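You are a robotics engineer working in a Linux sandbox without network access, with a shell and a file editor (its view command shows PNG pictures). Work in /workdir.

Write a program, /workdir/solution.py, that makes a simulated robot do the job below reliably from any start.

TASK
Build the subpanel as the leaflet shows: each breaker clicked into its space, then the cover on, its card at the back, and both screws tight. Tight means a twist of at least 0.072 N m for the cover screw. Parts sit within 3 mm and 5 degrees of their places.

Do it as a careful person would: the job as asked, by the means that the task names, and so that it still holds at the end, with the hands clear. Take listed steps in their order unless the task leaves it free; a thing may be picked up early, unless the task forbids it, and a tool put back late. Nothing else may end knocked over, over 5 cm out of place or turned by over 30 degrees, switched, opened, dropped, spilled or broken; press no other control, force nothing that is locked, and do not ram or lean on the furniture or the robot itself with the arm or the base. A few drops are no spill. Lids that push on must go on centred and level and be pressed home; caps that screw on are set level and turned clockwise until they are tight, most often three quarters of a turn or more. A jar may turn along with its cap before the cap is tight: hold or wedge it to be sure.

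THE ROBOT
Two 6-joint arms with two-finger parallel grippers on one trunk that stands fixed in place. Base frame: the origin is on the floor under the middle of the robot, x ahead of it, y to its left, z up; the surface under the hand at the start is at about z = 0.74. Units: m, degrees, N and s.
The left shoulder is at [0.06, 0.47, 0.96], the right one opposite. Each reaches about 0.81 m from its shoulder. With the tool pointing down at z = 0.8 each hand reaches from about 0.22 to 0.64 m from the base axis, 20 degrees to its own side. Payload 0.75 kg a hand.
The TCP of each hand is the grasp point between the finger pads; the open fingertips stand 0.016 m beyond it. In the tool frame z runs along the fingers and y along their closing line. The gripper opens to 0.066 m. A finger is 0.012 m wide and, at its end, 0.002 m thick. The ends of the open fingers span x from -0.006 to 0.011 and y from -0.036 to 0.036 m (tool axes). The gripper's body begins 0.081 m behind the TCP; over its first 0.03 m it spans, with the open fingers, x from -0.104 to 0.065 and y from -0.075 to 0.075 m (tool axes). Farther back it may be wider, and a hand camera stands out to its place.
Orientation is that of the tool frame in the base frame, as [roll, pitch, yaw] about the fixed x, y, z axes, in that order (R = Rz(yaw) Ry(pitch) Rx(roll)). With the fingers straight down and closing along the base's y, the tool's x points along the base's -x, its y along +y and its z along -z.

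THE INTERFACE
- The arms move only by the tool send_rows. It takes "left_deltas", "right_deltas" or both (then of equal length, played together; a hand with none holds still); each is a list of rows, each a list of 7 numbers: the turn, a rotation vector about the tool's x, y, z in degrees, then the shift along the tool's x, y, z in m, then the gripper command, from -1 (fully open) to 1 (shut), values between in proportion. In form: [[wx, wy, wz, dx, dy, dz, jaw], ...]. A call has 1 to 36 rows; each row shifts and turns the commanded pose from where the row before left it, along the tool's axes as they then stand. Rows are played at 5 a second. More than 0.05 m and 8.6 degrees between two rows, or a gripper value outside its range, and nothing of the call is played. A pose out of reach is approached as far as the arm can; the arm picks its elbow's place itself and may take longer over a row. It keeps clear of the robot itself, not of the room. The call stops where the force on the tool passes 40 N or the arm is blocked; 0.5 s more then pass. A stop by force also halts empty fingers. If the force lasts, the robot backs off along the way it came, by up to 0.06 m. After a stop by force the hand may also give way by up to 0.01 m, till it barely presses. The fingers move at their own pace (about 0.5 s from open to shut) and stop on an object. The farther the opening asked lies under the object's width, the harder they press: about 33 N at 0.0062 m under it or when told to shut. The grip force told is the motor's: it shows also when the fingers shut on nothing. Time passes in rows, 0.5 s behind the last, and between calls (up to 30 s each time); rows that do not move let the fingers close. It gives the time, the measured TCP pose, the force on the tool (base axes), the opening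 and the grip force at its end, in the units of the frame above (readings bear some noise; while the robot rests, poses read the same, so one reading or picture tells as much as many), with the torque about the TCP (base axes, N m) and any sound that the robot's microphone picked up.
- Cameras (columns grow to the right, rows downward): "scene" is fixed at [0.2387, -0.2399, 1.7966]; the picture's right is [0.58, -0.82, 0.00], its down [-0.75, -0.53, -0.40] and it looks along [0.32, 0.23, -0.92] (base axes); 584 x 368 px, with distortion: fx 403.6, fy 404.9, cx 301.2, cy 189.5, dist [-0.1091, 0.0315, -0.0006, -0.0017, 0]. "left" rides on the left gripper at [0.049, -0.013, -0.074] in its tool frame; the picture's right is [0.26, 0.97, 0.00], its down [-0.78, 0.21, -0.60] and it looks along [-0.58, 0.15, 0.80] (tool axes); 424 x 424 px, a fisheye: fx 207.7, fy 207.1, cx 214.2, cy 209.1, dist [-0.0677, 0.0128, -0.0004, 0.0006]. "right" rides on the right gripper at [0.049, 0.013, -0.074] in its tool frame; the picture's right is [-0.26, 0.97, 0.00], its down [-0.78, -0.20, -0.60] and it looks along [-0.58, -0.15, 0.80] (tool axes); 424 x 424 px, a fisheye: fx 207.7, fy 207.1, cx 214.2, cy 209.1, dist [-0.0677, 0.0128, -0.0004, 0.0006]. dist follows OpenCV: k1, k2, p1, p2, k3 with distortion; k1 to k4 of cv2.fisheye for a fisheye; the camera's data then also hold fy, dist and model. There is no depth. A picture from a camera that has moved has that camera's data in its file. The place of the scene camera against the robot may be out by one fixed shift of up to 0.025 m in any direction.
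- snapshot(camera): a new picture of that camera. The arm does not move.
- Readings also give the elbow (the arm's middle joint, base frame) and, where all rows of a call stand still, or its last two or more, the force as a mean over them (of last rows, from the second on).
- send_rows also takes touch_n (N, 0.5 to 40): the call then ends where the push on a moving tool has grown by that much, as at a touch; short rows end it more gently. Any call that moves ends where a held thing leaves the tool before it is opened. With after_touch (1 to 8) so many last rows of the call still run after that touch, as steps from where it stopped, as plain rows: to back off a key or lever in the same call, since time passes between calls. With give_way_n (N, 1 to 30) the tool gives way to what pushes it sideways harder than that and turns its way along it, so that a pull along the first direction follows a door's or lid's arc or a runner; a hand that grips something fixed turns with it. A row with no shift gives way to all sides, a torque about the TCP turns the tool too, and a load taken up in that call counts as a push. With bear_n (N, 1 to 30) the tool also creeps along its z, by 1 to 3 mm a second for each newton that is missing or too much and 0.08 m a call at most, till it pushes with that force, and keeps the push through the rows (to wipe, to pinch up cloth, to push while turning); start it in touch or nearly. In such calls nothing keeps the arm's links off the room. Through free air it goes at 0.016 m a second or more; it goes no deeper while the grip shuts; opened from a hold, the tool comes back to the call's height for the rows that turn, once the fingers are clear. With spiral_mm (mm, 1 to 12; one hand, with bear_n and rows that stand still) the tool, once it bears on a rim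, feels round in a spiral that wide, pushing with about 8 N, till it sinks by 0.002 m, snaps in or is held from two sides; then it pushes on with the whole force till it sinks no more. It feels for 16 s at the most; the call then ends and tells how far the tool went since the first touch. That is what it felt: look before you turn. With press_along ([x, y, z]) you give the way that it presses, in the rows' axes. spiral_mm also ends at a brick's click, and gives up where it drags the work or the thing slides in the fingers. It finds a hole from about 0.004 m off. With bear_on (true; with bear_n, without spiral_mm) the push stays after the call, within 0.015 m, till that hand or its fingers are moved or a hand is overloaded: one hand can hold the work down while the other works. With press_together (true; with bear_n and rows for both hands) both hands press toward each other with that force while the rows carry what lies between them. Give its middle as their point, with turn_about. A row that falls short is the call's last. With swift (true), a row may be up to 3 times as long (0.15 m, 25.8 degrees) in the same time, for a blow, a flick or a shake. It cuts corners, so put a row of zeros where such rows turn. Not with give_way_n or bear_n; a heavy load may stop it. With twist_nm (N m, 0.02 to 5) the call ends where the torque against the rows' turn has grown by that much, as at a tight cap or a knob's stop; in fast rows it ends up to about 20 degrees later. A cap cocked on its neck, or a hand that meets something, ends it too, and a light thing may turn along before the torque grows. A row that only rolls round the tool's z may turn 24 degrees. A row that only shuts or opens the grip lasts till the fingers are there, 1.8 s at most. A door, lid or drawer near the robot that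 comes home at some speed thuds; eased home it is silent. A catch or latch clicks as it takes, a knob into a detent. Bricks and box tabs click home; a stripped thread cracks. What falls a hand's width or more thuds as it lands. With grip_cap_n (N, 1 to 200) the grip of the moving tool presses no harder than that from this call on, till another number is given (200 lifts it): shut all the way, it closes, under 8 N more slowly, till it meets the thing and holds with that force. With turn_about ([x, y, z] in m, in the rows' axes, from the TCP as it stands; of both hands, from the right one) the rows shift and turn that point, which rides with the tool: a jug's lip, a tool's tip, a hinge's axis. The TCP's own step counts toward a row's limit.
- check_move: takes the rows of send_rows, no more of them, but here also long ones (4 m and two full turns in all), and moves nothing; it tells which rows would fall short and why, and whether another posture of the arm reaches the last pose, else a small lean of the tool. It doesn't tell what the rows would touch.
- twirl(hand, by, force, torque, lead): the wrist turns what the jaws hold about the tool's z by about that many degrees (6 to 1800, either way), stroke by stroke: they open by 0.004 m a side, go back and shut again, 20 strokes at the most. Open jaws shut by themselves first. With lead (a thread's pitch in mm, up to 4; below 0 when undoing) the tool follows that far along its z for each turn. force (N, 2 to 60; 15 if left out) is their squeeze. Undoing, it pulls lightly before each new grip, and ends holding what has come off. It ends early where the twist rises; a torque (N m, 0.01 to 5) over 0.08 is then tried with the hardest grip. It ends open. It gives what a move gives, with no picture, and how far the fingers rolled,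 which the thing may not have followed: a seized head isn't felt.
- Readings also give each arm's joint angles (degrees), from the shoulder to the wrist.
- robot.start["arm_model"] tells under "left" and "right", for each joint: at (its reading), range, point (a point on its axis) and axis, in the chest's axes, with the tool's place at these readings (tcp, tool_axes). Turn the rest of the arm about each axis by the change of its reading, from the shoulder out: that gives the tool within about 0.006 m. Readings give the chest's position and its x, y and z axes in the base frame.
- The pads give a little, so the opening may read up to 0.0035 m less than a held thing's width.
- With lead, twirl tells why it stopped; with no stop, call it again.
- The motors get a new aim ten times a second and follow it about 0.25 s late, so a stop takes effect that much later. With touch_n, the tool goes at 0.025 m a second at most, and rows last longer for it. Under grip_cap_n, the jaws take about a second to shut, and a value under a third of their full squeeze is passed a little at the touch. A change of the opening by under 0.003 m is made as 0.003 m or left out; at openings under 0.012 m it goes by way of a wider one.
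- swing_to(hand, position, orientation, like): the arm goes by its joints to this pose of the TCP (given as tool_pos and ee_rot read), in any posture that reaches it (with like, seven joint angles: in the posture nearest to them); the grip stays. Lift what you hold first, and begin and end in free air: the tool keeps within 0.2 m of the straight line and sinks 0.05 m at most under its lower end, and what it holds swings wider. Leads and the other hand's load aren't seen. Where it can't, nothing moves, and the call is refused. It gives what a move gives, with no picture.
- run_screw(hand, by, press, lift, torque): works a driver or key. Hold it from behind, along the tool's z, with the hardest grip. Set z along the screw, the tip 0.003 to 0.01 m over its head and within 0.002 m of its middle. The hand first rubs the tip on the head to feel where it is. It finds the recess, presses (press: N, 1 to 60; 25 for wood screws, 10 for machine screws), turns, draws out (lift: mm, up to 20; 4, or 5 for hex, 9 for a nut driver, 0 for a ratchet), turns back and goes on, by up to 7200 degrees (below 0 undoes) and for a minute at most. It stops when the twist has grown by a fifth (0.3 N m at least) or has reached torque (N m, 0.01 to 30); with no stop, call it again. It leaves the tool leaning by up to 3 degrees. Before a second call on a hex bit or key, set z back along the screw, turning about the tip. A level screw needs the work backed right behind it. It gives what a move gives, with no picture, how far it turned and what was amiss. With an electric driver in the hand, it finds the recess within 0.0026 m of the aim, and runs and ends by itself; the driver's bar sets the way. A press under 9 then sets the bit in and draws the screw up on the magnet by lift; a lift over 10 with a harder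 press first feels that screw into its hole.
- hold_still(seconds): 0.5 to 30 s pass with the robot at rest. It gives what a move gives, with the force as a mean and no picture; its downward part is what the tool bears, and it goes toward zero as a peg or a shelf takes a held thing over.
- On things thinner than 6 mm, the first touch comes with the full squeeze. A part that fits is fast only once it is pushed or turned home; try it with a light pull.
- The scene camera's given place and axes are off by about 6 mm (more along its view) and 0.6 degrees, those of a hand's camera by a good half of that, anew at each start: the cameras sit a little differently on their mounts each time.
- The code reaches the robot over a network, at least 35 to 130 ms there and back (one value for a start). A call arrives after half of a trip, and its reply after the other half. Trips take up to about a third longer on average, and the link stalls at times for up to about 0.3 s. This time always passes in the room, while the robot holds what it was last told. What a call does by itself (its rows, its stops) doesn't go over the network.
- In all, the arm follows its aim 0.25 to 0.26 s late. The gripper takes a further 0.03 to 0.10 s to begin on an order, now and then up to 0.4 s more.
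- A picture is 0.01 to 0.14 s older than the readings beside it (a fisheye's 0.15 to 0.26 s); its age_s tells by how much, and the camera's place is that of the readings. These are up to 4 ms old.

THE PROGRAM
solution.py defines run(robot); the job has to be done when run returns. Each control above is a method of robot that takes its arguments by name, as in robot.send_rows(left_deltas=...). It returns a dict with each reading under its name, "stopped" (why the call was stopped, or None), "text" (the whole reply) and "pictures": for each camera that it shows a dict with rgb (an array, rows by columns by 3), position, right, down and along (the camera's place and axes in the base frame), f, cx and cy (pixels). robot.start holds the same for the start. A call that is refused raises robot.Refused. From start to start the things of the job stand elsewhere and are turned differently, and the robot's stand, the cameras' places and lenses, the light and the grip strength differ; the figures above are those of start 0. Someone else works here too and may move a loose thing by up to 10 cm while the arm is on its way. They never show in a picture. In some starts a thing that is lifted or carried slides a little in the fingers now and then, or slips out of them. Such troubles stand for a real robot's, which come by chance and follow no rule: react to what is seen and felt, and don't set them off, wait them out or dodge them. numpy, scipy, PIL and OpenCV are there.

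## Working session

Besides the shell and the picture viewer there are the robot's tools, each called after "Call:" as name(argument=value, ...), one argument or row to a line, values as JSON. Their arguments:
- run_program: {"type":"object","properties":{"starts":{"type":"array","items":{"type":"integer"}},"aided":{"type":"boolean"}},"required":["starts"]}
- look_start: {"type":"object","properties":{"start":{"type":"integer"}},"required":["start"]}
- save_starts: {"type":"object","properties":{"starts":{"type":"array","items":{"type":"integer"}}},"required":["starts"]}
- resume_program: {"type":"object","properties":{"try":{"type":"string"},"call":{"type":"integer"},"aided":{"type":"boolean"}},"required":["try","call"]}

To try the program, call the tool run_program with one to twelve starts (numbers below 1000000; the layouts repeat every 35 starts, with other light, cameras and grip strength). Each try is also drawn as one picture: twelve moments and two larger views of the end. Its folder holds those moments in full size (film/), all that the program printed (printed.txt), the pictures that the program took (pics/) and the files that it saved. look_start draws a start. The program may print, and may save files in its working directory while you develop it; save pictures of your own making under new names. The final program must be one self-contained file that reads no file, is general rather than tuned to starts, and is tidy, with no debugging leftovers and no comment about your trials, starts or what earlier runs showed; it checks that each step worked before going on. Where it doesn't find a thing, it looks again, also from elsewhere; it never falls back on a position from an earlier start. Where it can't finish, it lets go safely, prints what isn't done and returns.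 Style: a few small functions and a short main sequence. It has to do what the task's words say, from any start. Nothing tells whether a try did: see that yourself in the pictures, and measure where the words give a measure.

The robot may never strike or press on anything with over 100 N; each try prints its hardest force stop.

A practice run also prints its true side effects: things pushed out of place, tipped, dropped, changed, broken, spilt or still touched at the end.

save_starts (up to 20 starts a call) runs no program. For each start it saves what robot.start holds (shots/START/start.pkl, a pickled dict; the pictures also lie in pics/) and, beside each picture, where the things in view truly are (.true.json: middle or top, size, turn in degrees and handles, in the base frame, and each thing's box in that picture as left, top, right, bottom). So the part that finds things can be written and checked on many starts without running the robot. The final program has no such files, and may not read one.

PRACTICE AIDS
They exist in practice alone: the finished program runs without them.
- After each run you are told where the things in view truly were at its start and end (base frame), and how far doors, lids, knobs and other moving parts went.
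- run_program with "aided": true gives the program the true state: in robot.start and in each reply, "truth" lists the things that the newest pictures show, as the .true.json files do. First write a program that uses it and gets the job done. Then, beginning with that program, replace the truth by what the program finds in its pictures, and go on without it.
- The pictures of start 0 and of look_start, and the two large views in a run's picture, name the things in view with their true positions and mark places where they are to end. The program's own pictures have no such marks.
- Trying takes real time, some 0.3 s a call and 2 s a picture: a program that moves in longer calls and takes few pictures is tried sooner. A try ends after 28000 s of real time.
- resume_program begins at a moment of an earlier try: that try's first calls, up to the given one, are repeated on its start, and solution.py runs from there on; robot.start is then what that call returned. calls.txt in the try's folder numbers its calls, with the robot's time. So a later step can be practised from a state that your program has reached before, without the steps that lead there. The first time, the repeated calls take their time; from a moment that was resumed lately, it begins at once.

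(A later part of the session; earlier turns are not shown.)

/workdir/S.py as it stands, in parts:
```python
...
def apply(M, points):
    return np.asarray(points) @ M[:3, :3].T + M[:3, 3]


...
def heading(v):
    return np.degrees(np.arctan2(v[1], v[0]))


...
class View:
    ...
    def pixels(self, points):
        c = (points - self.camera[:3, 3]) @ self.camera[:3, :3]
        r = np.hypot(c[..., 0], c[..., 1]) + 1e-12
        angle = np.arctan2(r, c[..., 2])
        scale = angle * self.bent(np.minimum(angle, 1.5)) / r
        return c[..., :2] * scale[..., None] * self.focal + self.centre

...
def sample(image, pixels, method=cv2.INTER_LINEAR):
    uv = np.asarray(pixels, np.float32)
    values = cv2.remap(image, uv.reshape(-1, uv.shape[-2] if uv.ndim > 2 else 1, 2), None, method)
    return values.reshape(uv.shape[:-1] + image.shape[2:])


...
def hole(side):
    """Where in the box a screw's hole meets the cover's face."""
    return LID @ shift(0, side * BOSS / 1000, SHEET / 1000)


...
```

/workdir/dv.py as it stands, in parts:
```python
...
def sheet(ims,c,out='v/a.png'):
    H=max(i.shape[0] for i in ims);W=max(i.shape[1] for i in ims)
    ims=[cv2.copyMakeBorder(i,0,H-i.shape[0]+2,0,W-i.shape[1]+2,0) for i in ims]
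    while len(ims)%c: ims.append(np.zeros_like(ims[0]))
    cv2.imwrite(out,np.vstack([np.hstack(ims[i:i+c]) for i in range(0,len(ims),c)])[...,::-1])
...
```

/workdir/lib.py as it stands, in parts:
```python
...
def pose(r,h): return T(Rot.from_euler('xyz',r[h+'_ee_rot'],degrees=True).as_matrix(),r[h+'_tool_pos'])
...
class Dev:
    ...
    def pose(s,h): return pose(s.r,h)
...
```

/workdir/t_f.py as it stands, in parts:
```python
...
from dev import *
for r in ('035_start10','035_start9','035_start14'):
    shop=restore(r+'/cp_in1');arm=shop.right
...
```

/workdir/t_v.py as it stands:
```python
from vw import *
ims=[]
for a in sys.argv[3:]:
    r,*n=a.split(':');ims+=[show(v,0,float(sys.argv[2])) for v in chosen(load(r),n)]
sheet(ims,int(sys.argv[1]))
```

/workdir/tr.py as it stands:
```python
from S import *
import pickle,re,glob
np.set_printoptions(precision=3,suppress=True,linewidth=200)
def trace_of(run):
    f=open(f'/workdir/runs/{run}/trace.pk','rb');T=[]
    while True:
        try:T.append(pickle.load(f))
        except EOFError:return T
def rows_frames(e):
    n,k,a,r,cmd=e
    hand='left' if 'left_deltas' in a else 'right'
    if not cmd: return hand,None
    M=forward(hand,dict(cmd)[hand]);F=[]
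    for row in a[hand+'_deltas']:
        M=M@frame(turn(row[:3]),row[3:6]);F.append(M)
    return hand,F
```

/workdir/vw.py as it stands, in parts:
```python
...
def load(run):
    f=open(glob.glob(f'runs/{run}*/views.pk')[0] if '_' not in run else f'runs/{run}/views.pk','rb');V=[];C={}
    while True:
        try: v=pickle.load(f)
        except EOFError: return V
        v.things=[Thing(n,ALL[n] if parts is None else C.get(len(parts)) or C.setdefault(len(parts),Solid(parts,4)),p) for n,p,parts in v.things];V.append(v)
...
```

```bash
cd /workdir; cat > t_g.py <<'E'
from tr import *
T=trace_of('041_start9');last=None
for n,k,a,r,c in T:
    if k=='snapshot' or n<17 or 150<n<205 or 235<n<280: continue
    z=r['right_tool_pos'][2];w=r['right_width'];f=r['right_contact_force'][2]
    if last is None or abs(z-last[0])>.0015 or abs(w-last[1])>.0004: print(n,round(z*1000,1),round(w*1000,1),round(f),round(r['right_grip_force']),end=' | ');last=z,w
print();print([(n,r['text'][:300]) for n,k,a,r,c in T if n==38])
E
python3 t_g.py; rm -f v/a.png; python3 t_v.py 3 1.2 041_start9:1:2:6:7:19
```

```text
17 759.5 44.7 -4 0 | 19 759.8 32.5 0 32 | 20 899.9 31.5 1 32 | 21 945.6 31.3 -2 32 | 22 943.8 31.3 1 32 | 23 938.7 31.3 2 32 | 24 936.1 31.3 0 32 | 26 939.3 31.3 -3 32 | 32 942.2 31.3 0 32 | 35 936.9 31.3 1 32 | 38 940.9 31.3 0 32 | 39 1028.8 31.3 0 32 | 41 1013.9 31.3 -5 32 | 42 994.4 31.3 2 32 | 43 1017.9 31.3 -4 32 | 44 1016.0 31.3 2 32 | 45 1010.7 31.3 2 32 | 47 1008.5 31.3 -4 32 | 49 998.8 31.3 1 31 | 50 993.2 31.3 0 32 | 51 988.6 31.3 2 32 | 57 985.8 31.3 7 32 | 59 1015.4 31.3 -5 32 | 60 1015.9 30.4 2 32 | 62 1010.2 30.4 0 32 | 64 1006.2 30.4 0 32 | 65 1010.3 30.4 1 32 | 66 1007.2 30.4 -3 32 | 67 1001.4 30.4 1 32 | 68 992.5 30.4 -3 32 | 69 986.3 30.4 2 32 | 70 982.9 30.4 10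 32 | 77 1017.8 30.4 -4 32 | 78 1014.8 30.4 0 32 | 80 1011.3 30.4 0 32 | 81 1009.2 30.4 1 32 | 82 1007.6 30.4 0 32 | 83 1009.3 30.4 0 32 | 84 996.0 30.4 2 32 | 85 989.0 30.4 1 32 | 86 984.3 30.4 5 32 | 94 1012.8 30.4 -4 32 | 95 1013.1 30.0 2 32 | 97 1007.0 30.0 -1 32 | 98 1011.2 30.0 1 32 | 99 1006.6 30.0 3 32 | 100 1009.1 30.0 1 32 | 102 995.4 30.0 1 32 | 103 989.5 30.0 2 32 | 104 983.3 30.0 2 32 | 105 981.0 30.0 8 31 | 112 1014.4 30.0 -3 32 | 115 1012.4 30.0 2 32 | 116 1009.6 30.0 2 32 | 120 994.8 30.0 1 32 | 121 986.3 30.0 0 32 | 122 978.6 30.0 2 32 | 123 974.7 30.0 3 32 | 128 972.2 30.0 3 32 | 130 1010.7 30.0 -3 32 | 131 1012.7 30.0 -2 32 | 133 1009.2 29.6 -3 33 | 134 1011.4 29.6 1 32 | 135 1006.2 29.6 -4 32 | 136 1009.3 29.6 2 32 | 137 1007.2 29.6 -3 32 | 138 995.9 29.6 2 32 | 139 989.6 29.6 1 32 | 140 982.5 29.6 0 32 | 141 974.8 29.6 1 32 | 142 970.4 29.6 3 32 | 148 1013.7 29.6 -4 32 | 205 948.0 29.4 -2 32 | 206 1010.3 29.4 1 32 | 208 1004.4 29.4 -2 32 | 209 987.9 29.4 2 32 | 211 982.2 29.4 1 32 | 212 979.9 29.4 1 32 | 213 976.3 29.4 2 32 | 215 970.7 29.4 2 32 | 216 966.5 29.4 2 32 | 219 985.5 29.4 -5 32 | 220 981.4 29.4 0 32 | 221 977.7 29.4 2 32 | 222 980.6 29.4 0 32 | 223 977.8 29.4 0 32 | 224 979.8 29.4 -2 32 | 225 974.5 29.2 20 32 | 235 983.4 29.0 -5 32 | 280 970.5 27.9 12 32 | 286 967.9 27.7 9 32 | 287 982.2 27.7 -6 31 | 290 973.7 27.7 2 32 | 293 975.3 27.7 1 33 | 294 969.1 27.9 24 32 | 296 968.8 27.5 15 32 | 304 980.4 27.3 -5 32 | 305 980.2 26.2 -1 32 | 307 972.3 26.2 2 32 | 309 974.0 26.2 -1 32 | 311 960.1 26.2 2 32 | 312 955.4 26.2 12 32 | 320 954.4 25.8 18 32 | 321 981.3 25.8 -5 32 | 324 972.6 25.8 2 32 | 325 975.0 25.8 0 32 | 326 971.9 25.8 1 32 | 327 975.5 25.8 -2 32 | 328 973.0 25.8 1 32 | 329 961.6 25.8 2 32 | 330 956.6 25.8 1 32 | 331 955.1 25.8 0 32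 | 338 953.5 25.6 14 32 | 340 983.4 25.6 -6 32 | 343 972.9 25.6 2 32 | 344 974.6 25.6 0 33 | 347 961.5 25.6 1 32 | 348 955.8 25.6 1 32 | 349 953.2 25.6 9 32 | 
[(38, 't: 2286.8\nleft_tool_pos: [0.5065, -0.046, 0.9078]\nleft_ee_rot: [-137.0, 3.7, -175.1]\nleft_contact_force: [-5.8, 3.6, -0.7]\nleft_torque: [0.18, 0.01, -0.09]\nleft_width: 0.0657\nleft_grip_force: 0.0\nleft_joint angles: [41.8, 52.5, 0.0, 45.5, 33.8, 51.3, 31.0]\nleft_elbow: [0.2639, 0.2869, 1.0951]\nright_')]
```

View /workdir/v/a.png

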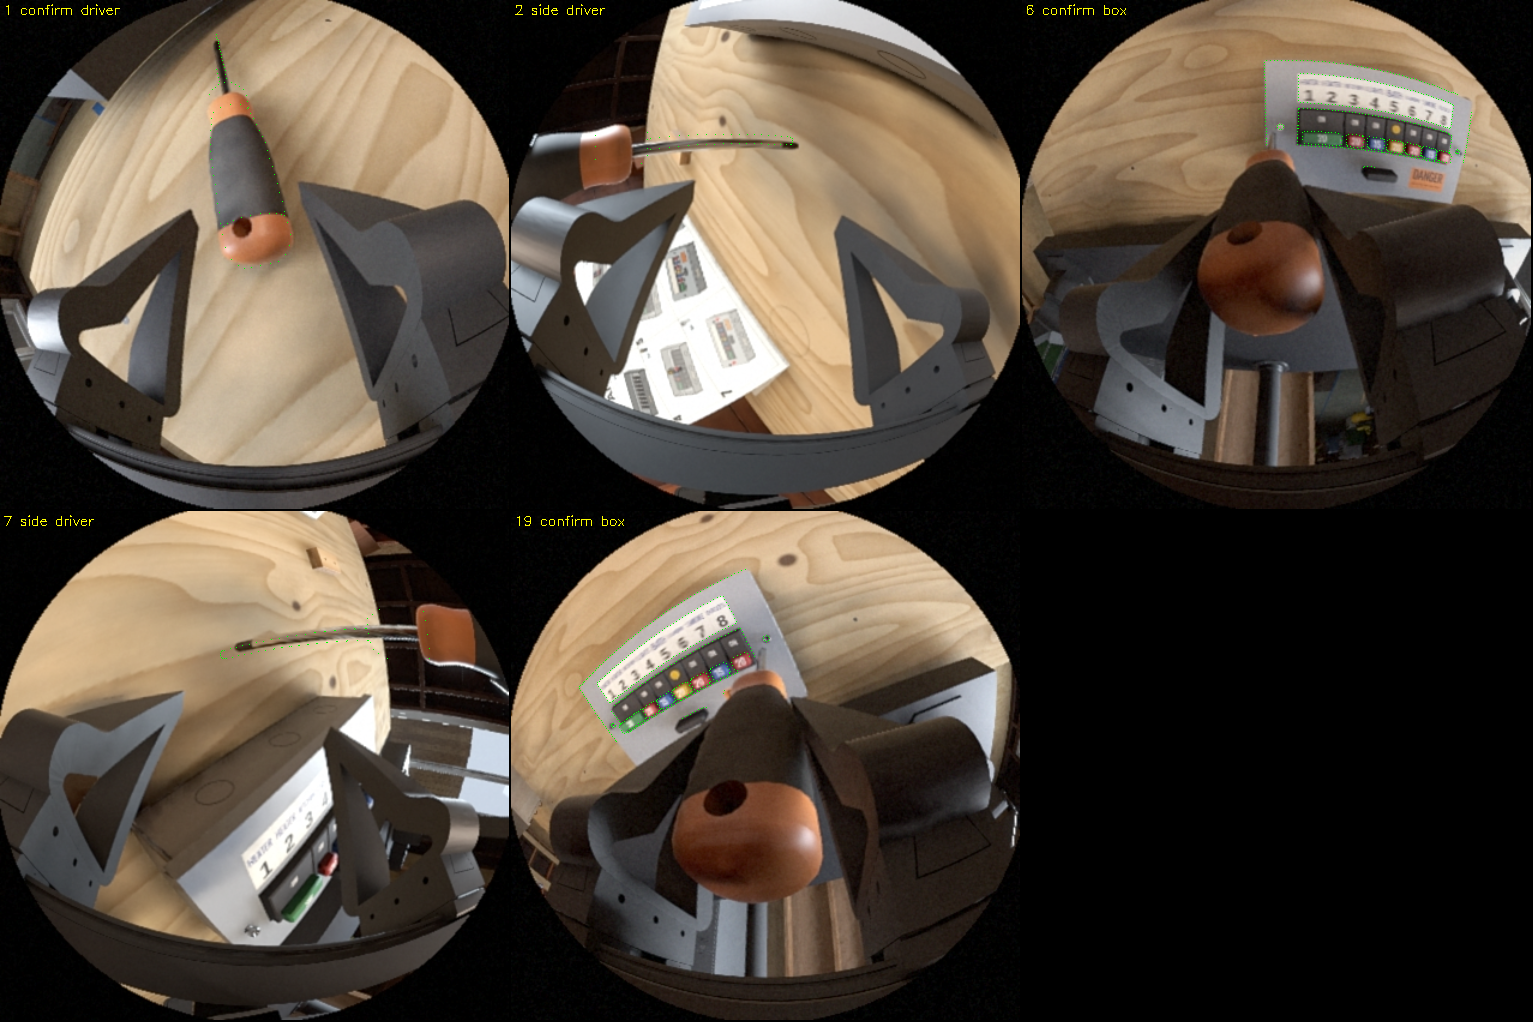

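```bash
cd /workdir; grep -c "left the tool" runs/035_start9/log.txt runs/035_start10/log.txt; cat > t_g.py <<'E'
from vw import *
ims=[]
W=[load('036_start10')[1],load('041_start9')[1]]
for r in ('035_start9','035_start10','035_start14'): W+=[v for v in load(r) if 'confirm driver' in v.tag][:1]
for v in W:
    d=v.things[0];zz,yy=np.meshgrid(np.arange(-110,115,.15),np.arange(-27,27,.15))
    P=apply(d.pose,np.stack([0*zz,yy,zz],-1)/1000);im=sample(v.rgb,v.pixels(P),cv2.INTER_CUBIC).copy()
    for z in range(-100,111,10):
        for y in(-15,0,15): cv2.circle(im,(int((z+110)/.15),int((y+27)/.15)),2,(0,255,0) if z%50 else (255,0,0),-1)
    cv2.putText(im,str((apply(inv(d.pose),v.camera[:3,3])*1000).round()),(3,14),0,.45,(255,255,0));ims.append(im)
sheet(ims,1)
E
rm -f v/a.png; python3 t_g.py
```

```text
runs/035_start9/log.txt:5
runs/035_start10/log.txt:10
```

View /workdir/v/a.png

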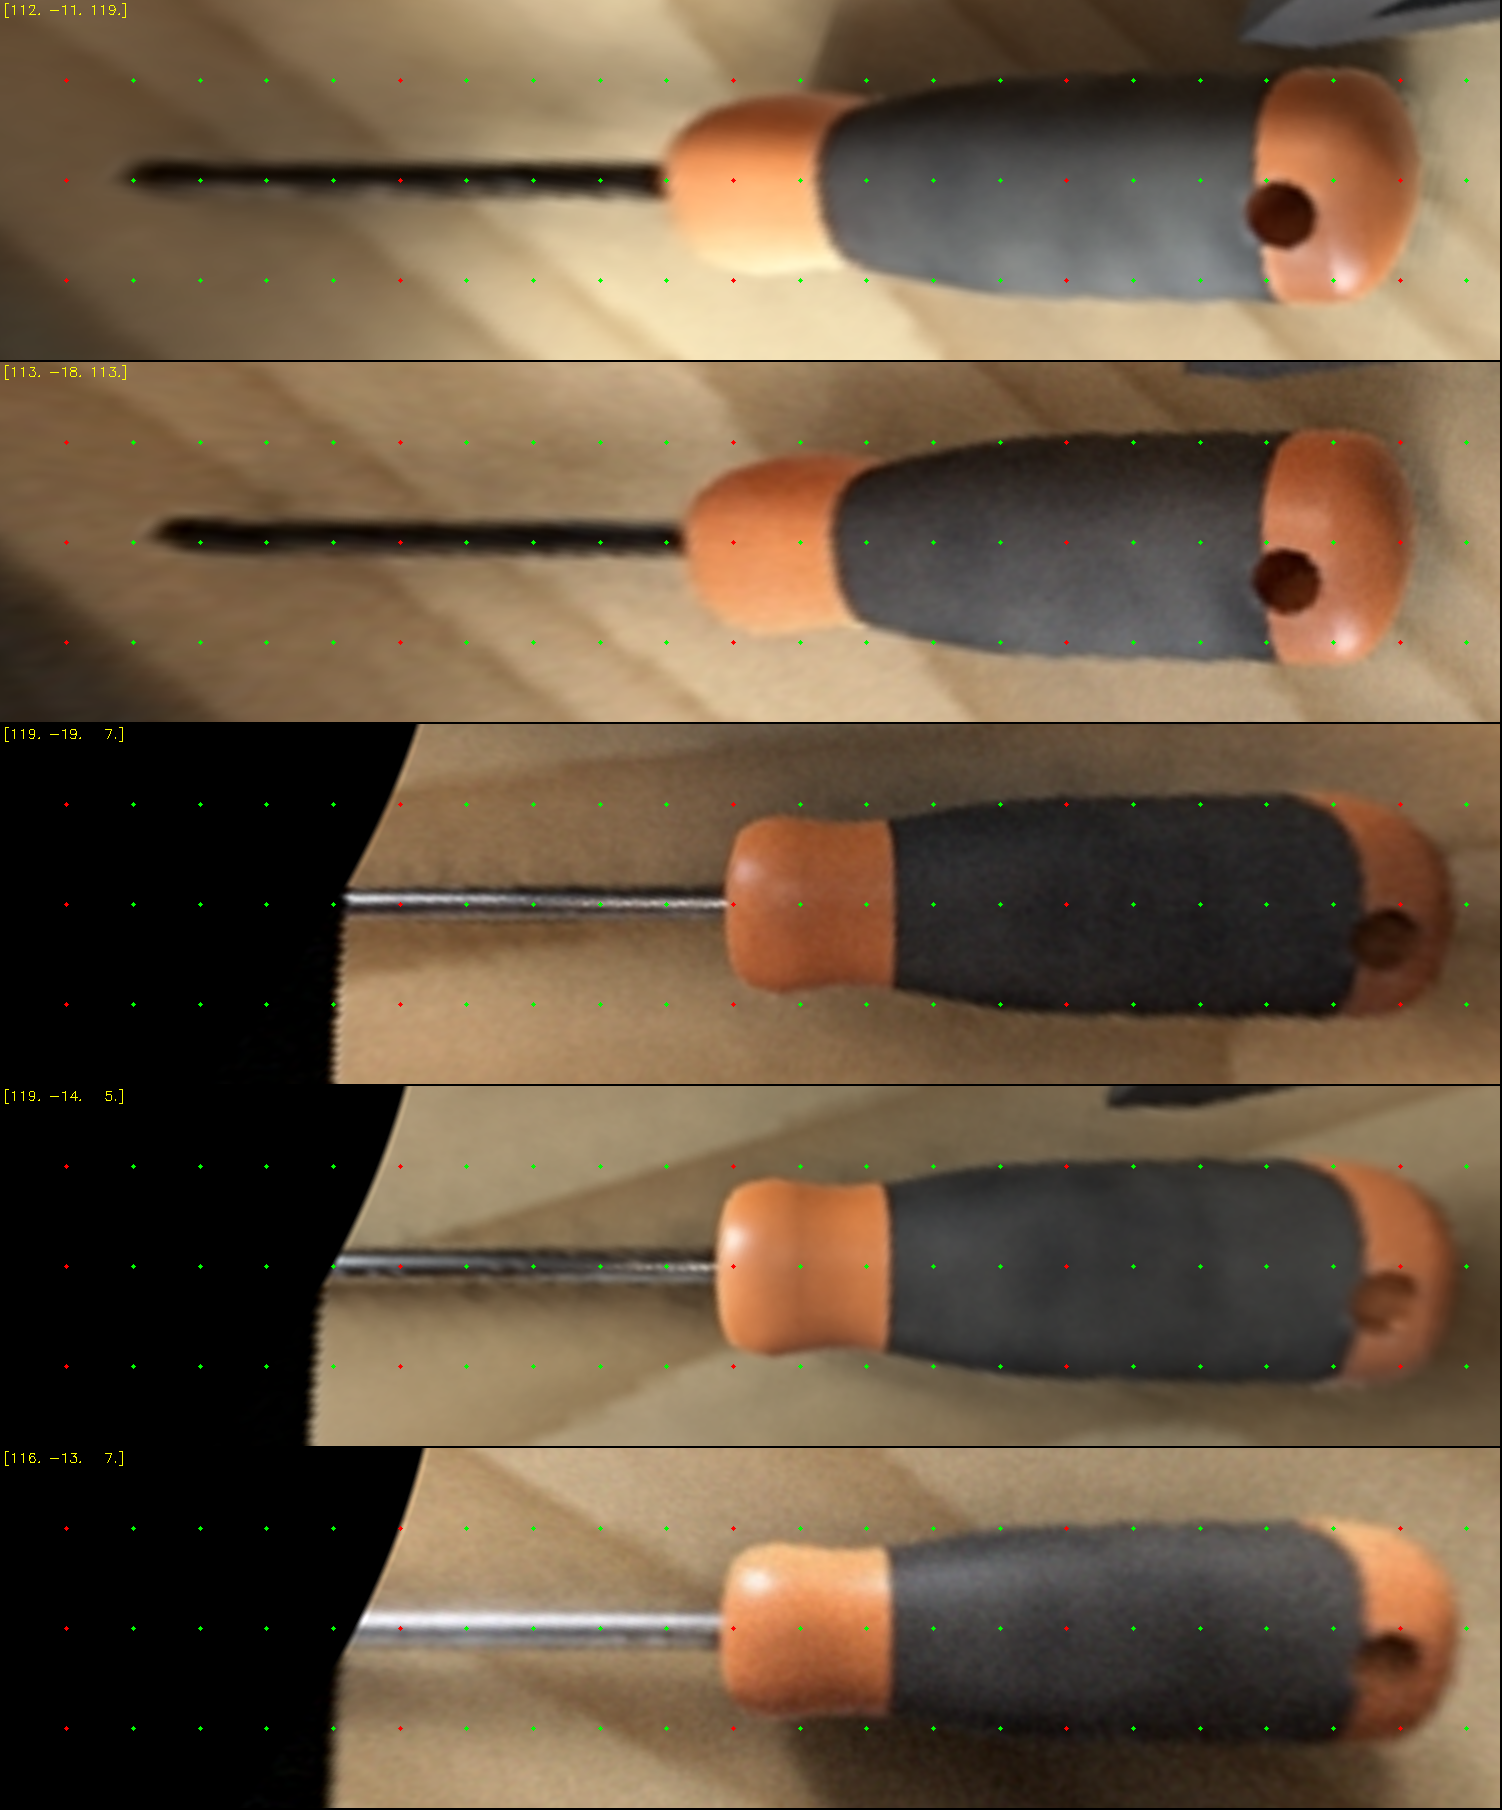

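```bash
cd /workdir; cat > t_g.py <<'E'
from vw import *
ims=[]
for r,i,tip in (('041_start9',6,(8.4,.4,161)),('041_start9',19,(7.5,1,147.5)),('037_start10',13,(-2.5,-13,160)),('038_start10',0,(-2.5,-13,160)),('037_start10',6,(-2.5,-13,160))):
    v=load(r)[i];p=apply(v.tool,np.array(tip)/1000);c=v.pixels(p).round().astype(int)
    im=cv2.resize((255*(v.rgb[c[1]-22:c[1]+26,c[0]-18:c[0]+18]/255.)**.8).astype(np.uint8),None,fx=10,fy=10,interpolation=cv2.INTER_CUBIC)
    cv2.circle(im,tuple(np.round((v.pixels(p)-c+[18,22]+.5)*10-.5).astype(int).tolist()),2,(0,255,0),-1)
    ims.append(im)
sheet(ims,5)
E
rm -f v/a.png; python3 t_g.py
```

```text
(no output)
```

View /workdir/v/a.png

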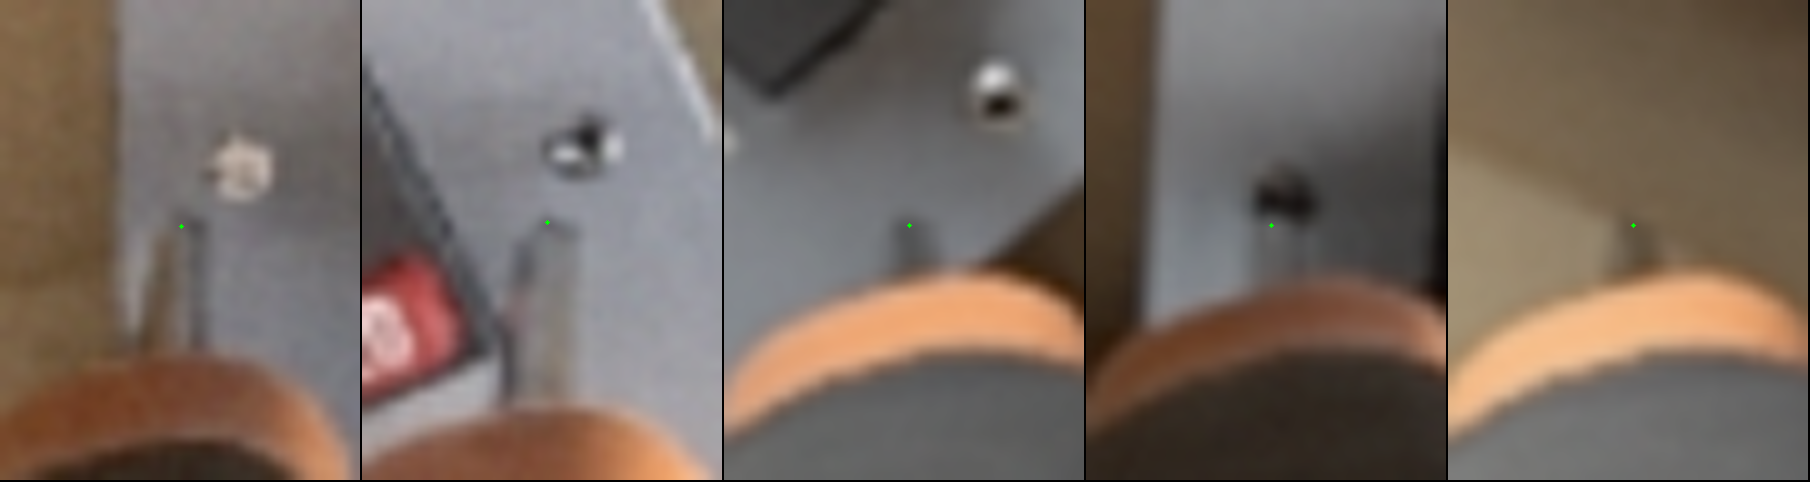

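```bash
cd /workdir; cat > t_g.py <<'E'
from vw import *
ims=[]
for r,i,side in (('041_start9',6,1),('041_start9',19,-1),('038_start10',0,1),('041_start9',0,1),('041_start9',0,-1),('036_start10',0,-1)):
    v=load(r)[i];box=[t for t in v.things if t.name=='box'][0];p=box.pose@hole(side);c=np.clip(v.pixels(p[:3,3]).round().astype(int),15,408)
    im=cv2.resize((255*(v.rgb[c[1]-15:c[1]+15,c[0]-15:c[0]+15]/255.)**.8).astype(np.uint8),None,fx=10,fy=10,interpolation=cv2.INTER_CUBIC)
    for a in range(0,360,30):
      for z,col in((.009,(0,255,0)),): cv2.circle(im,tuple(np.round((v.pixels(apply(p,rot(Z,a)@[.0043,0,z]))-c+15.5)*10-.5).astype(int).tolist()),1,col,-1)
    cv2.circle(im,tuple(np.round((v.pixels(apply(p,[0,.01,.009]))-c+15.5)*10-.5).astype(int).tolist()),3,(255,0,0),-1)
    ims.append(im)
    print(box.pose[:3,3],heading(box.pose[:3,0]),p[:3,3],[(t['centre'],t['yaw'],t['tilt']) for t in v.truth if t['name']=='cover screw'])
sheet(ims,6)
E
rm -f v/a.png; python3 t_g.py; grep -A0 "^truly" runs/035_start9/printed.txt | head -0
```

```text
[ 0.3189 -0.1713  0.7403] -2.354668355696952 [ 0.3239 -0.0496  0.8166] [([0.312, -0.295, 0.814], -138.0, 0)]
[ 0.3179 -0.1703  0.7401] -2.5931739755484986 [ 0.3124 -0.2921  0.8162] [([0.324, -0.051, 0.813], -90.0, 0), ([0.312, -0.295, 0.814], -138.0, 0)]
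[ 0.3179 -0.1451  0.7404] -3.928137296948245 [ 0.3263 -0.0236  0.8168] [([0.31, -0.272, 0.814], 7.0, 0)]
[ 0.3178 -0.1713  0.7405] -2.627985346902349 [ 0.3238 -0.0495  0.8165] [([0.324, -0.051, 0.814], -96.0, 0), ([0.312, -0.295, 0.814], -138.0, 0)]
[ 0.3178 -0.1713  0.7405] -2.627985346902349 [ 0.3126 -0.2932  0.8165] [([0.324, -0.051, 0.814], -96.0, 0), ([0.312, -0.295, 0.814], -138.0, 0)]
[ 0.3174 -0.1466  0.7403] -4.069658102234354 [ 0.3095 -0.2685  0.8161] [([0.31, -0.272, 0.814], 7.0, 0), ([0.326, -0.028, 0.814], -48.0, 0)]
```

View /workdir/v/a.png

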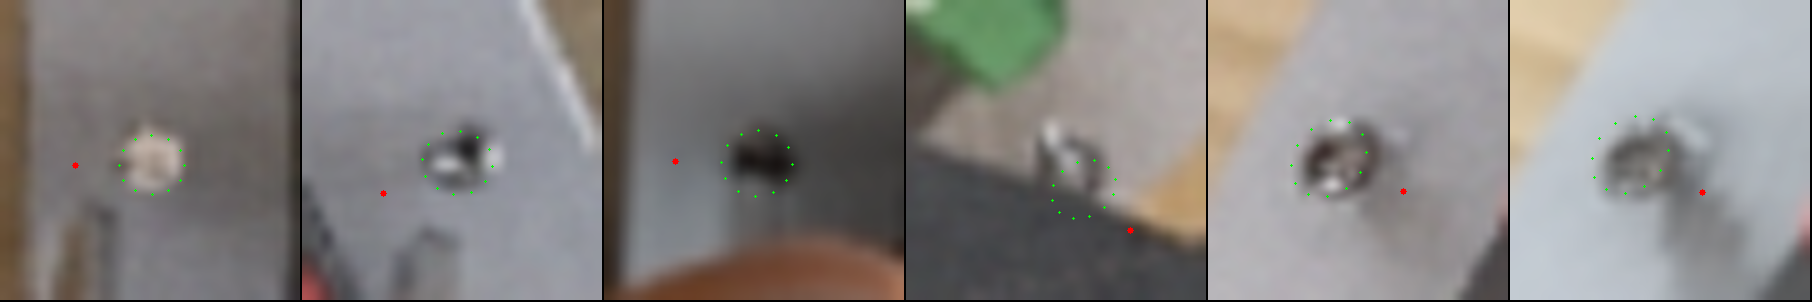

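```bash
cd /workdir; wc -l src/*.py; cat build.py; cat dev.py; cat solution.py
```

```text
  194 src/a_geom.py
  155 src/b_arm.py
  113 src/c_calib.py
  151 src/d_shapes.py
   84 src/e_fit.py
  225 src/f_find.py
  175 src/g_plan.py
  253 src/h_act.py
  165 src/i_arrange.py
   76 src/j_breakers.py
  136 src/k_cover.py
   83 src/l_screws.py
  229 src/m_driver.py
    7 src/z_dev.py
 2046 total
import glob,sys
src=''.join(open(f).read() for f in sorted(glob.glob('/workdir/src/*.py')))
open('/workdir/S.py','w').write(src)
"""dev harness: logging, checkpoints, resume"""
import S,pickle,os,time,traceback,copy
from S import *
np.set_printoptions(precision=4,suppress=True,linewidth=200)
MM=np.array([1000,1000,1000,1,1,1])
class Counting:
    def __init__(s,r): s._r=r;s.n=0;s.start=r.start;s.Refused=r.Refused;s.t=0;s.truth=[];s.seen={}
    def __getattr__(s,k):
        f=getattr(s._r,k)
        def g(**a):
            s.n+=1;r=f(**a);s.t=r.get('t',s.t)
            pickle.dump((s.n,k,a,{x:y for x,y in r.items() if x not in('pictures','truth')},[(x.hand,x.command) for x in ARMS]),TR);TR.flush()
            if k=='snapshot': s.truth=r.get('truth',[]);s.seen.update({(t['name'],tuple(t['centre'])):t for t in s.truth})
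            elif r.get('stopped') or 'heard' in r['text'] or 'out of reach' in r['text']:
                log('   !!',k,r.get('stopped') or '',*[l[:150] for l in r['text'].split('\n') if 'heard' in l or 'out of reach' in l])
            return r
        return g
ARMS=[];TR=None;R=None;LOG=None;VS=None;NV=0
def log(*a): print(f'[{R.n} {R.t:.0f}s]',*a,file=LOG,flush=True)
def g1(A,B): return (gap(A,B)*MM).round(1)
def note(shop,view,thing,tag,value='',before=None,pose=None):
    global NV
    pose=thing.pose if pose is None and thing is not None else pose;ex=[]
    if view is not None:
        v=copy.copy(view);v.__dict__.pop('tones',0);v.__dict__.pop('clear',0)
        v.tag=f'{NV} {tag} {thing.name if thing else ""}';v.things=([thing.at(thing.pose)] if thing else [])+[o.at(o.pose) for o in shop.things if o is not thing];v.truth=R.truth
        v.things=[(t.name,t.pose,None if t.solid in S.SOLIDS.values() or t.name in('screw','holder','stand') else t.solid.parts) for t in v.things]
        pickle.dump(v,VS);VS.flush();ex.append(f'v{NV}');NV+=1
        if thing is not None and R.truth:
            t=min(R.truth,key=lambda t:norm(t['centre']-thing.middle));ex.append(f"truth {t['name']} {((t['centre']-thing.middle)*1e3).round(1)} tilt {t['tilt']}")
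    log(tag,thing.name if thing else '',np.round(value,4) if not isinstance(value,str) else value,'' if before is None else g1(before,pose),*ex)
NS=0
def keep(views,shop):
    global NS
    W=[copy.copy(v) for v in views]
    for v in W: v.__dict__.pop('tones',0);v.__dict__.pop('clear',0)
    pickle.dump((W,{a.hand:a.mount for a in shop.arms},{a.hand:a.error for a in shop.arms},list(R.seen.values()),shop.things,shop.kit),open(f'survey{NS}.pkl','wb'));NS+=1;R.seen={}
    ARMS[:]=shop.arms
def checkpoint(shop,tag):
    for a in shop.arms: a.robot=None
    pickle.dump((R.n,shop),open(f'cp_{tag}.pkl','wb'));log('CHECKPOINT',tag)
    for a in shop.arms: a.robot=R
def restore(path):
    n,shop=pickle.load(open(f'/workdir/runs/{path}.pkl','rb'))
    for a in shop.arms: a.robot=R
    for t in shop.things+shop.kit:
        for s in list(S.SOLIDS.values())+[S.SCREW,S.HOLDER,S.STAND]:
            if len(s.parts)==len(t.solid.parts) and [p for p,_ in s.parts]==[p for p,_ in t.solid.parts]: t.solid=s
    ARMS[:]=shop.arms
    for k,v in dict(tight=set()).items(): shop.__dict__.setdefault(k,v)
    for a in shop.arms: a.read(a.reply)
    return shop
def begin(robot):
    global R,LOG,VS,TR
    TR=open('trace.pk','wb')
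    R=Counting(robot);LOG=open('log.txt','w');VS=open('views.pk','wb');S.note=note;S.checkpoint=checkpoint;S.log=log;S.keep=keep
    return R
def guarded(f):
    def run(robot):
        try: f(begin(robot))
        except Exception as e: log(traceback.format_exc());print('EXC',repr(e)[:200])
        print('calls',R.n,'t',round(R.t),'cpu',round(time.process_time()))
    return run
import sys; sys.path.insert(0,'/workdir')
from dev import *
import dev,os
@guarded
def run(robot):
    shop=restore('035_start'+os.getcwd().split('start')[-1]+'/cp_in1')
    tighten_screws(shop)
    checkpoint(shop,'tight')
    for a in shop.arms: park(shop,a)
    for v in look_round(shop,shop.one('box').middle,.2,2): note(shop,v,shop.one('box'),'end')
```

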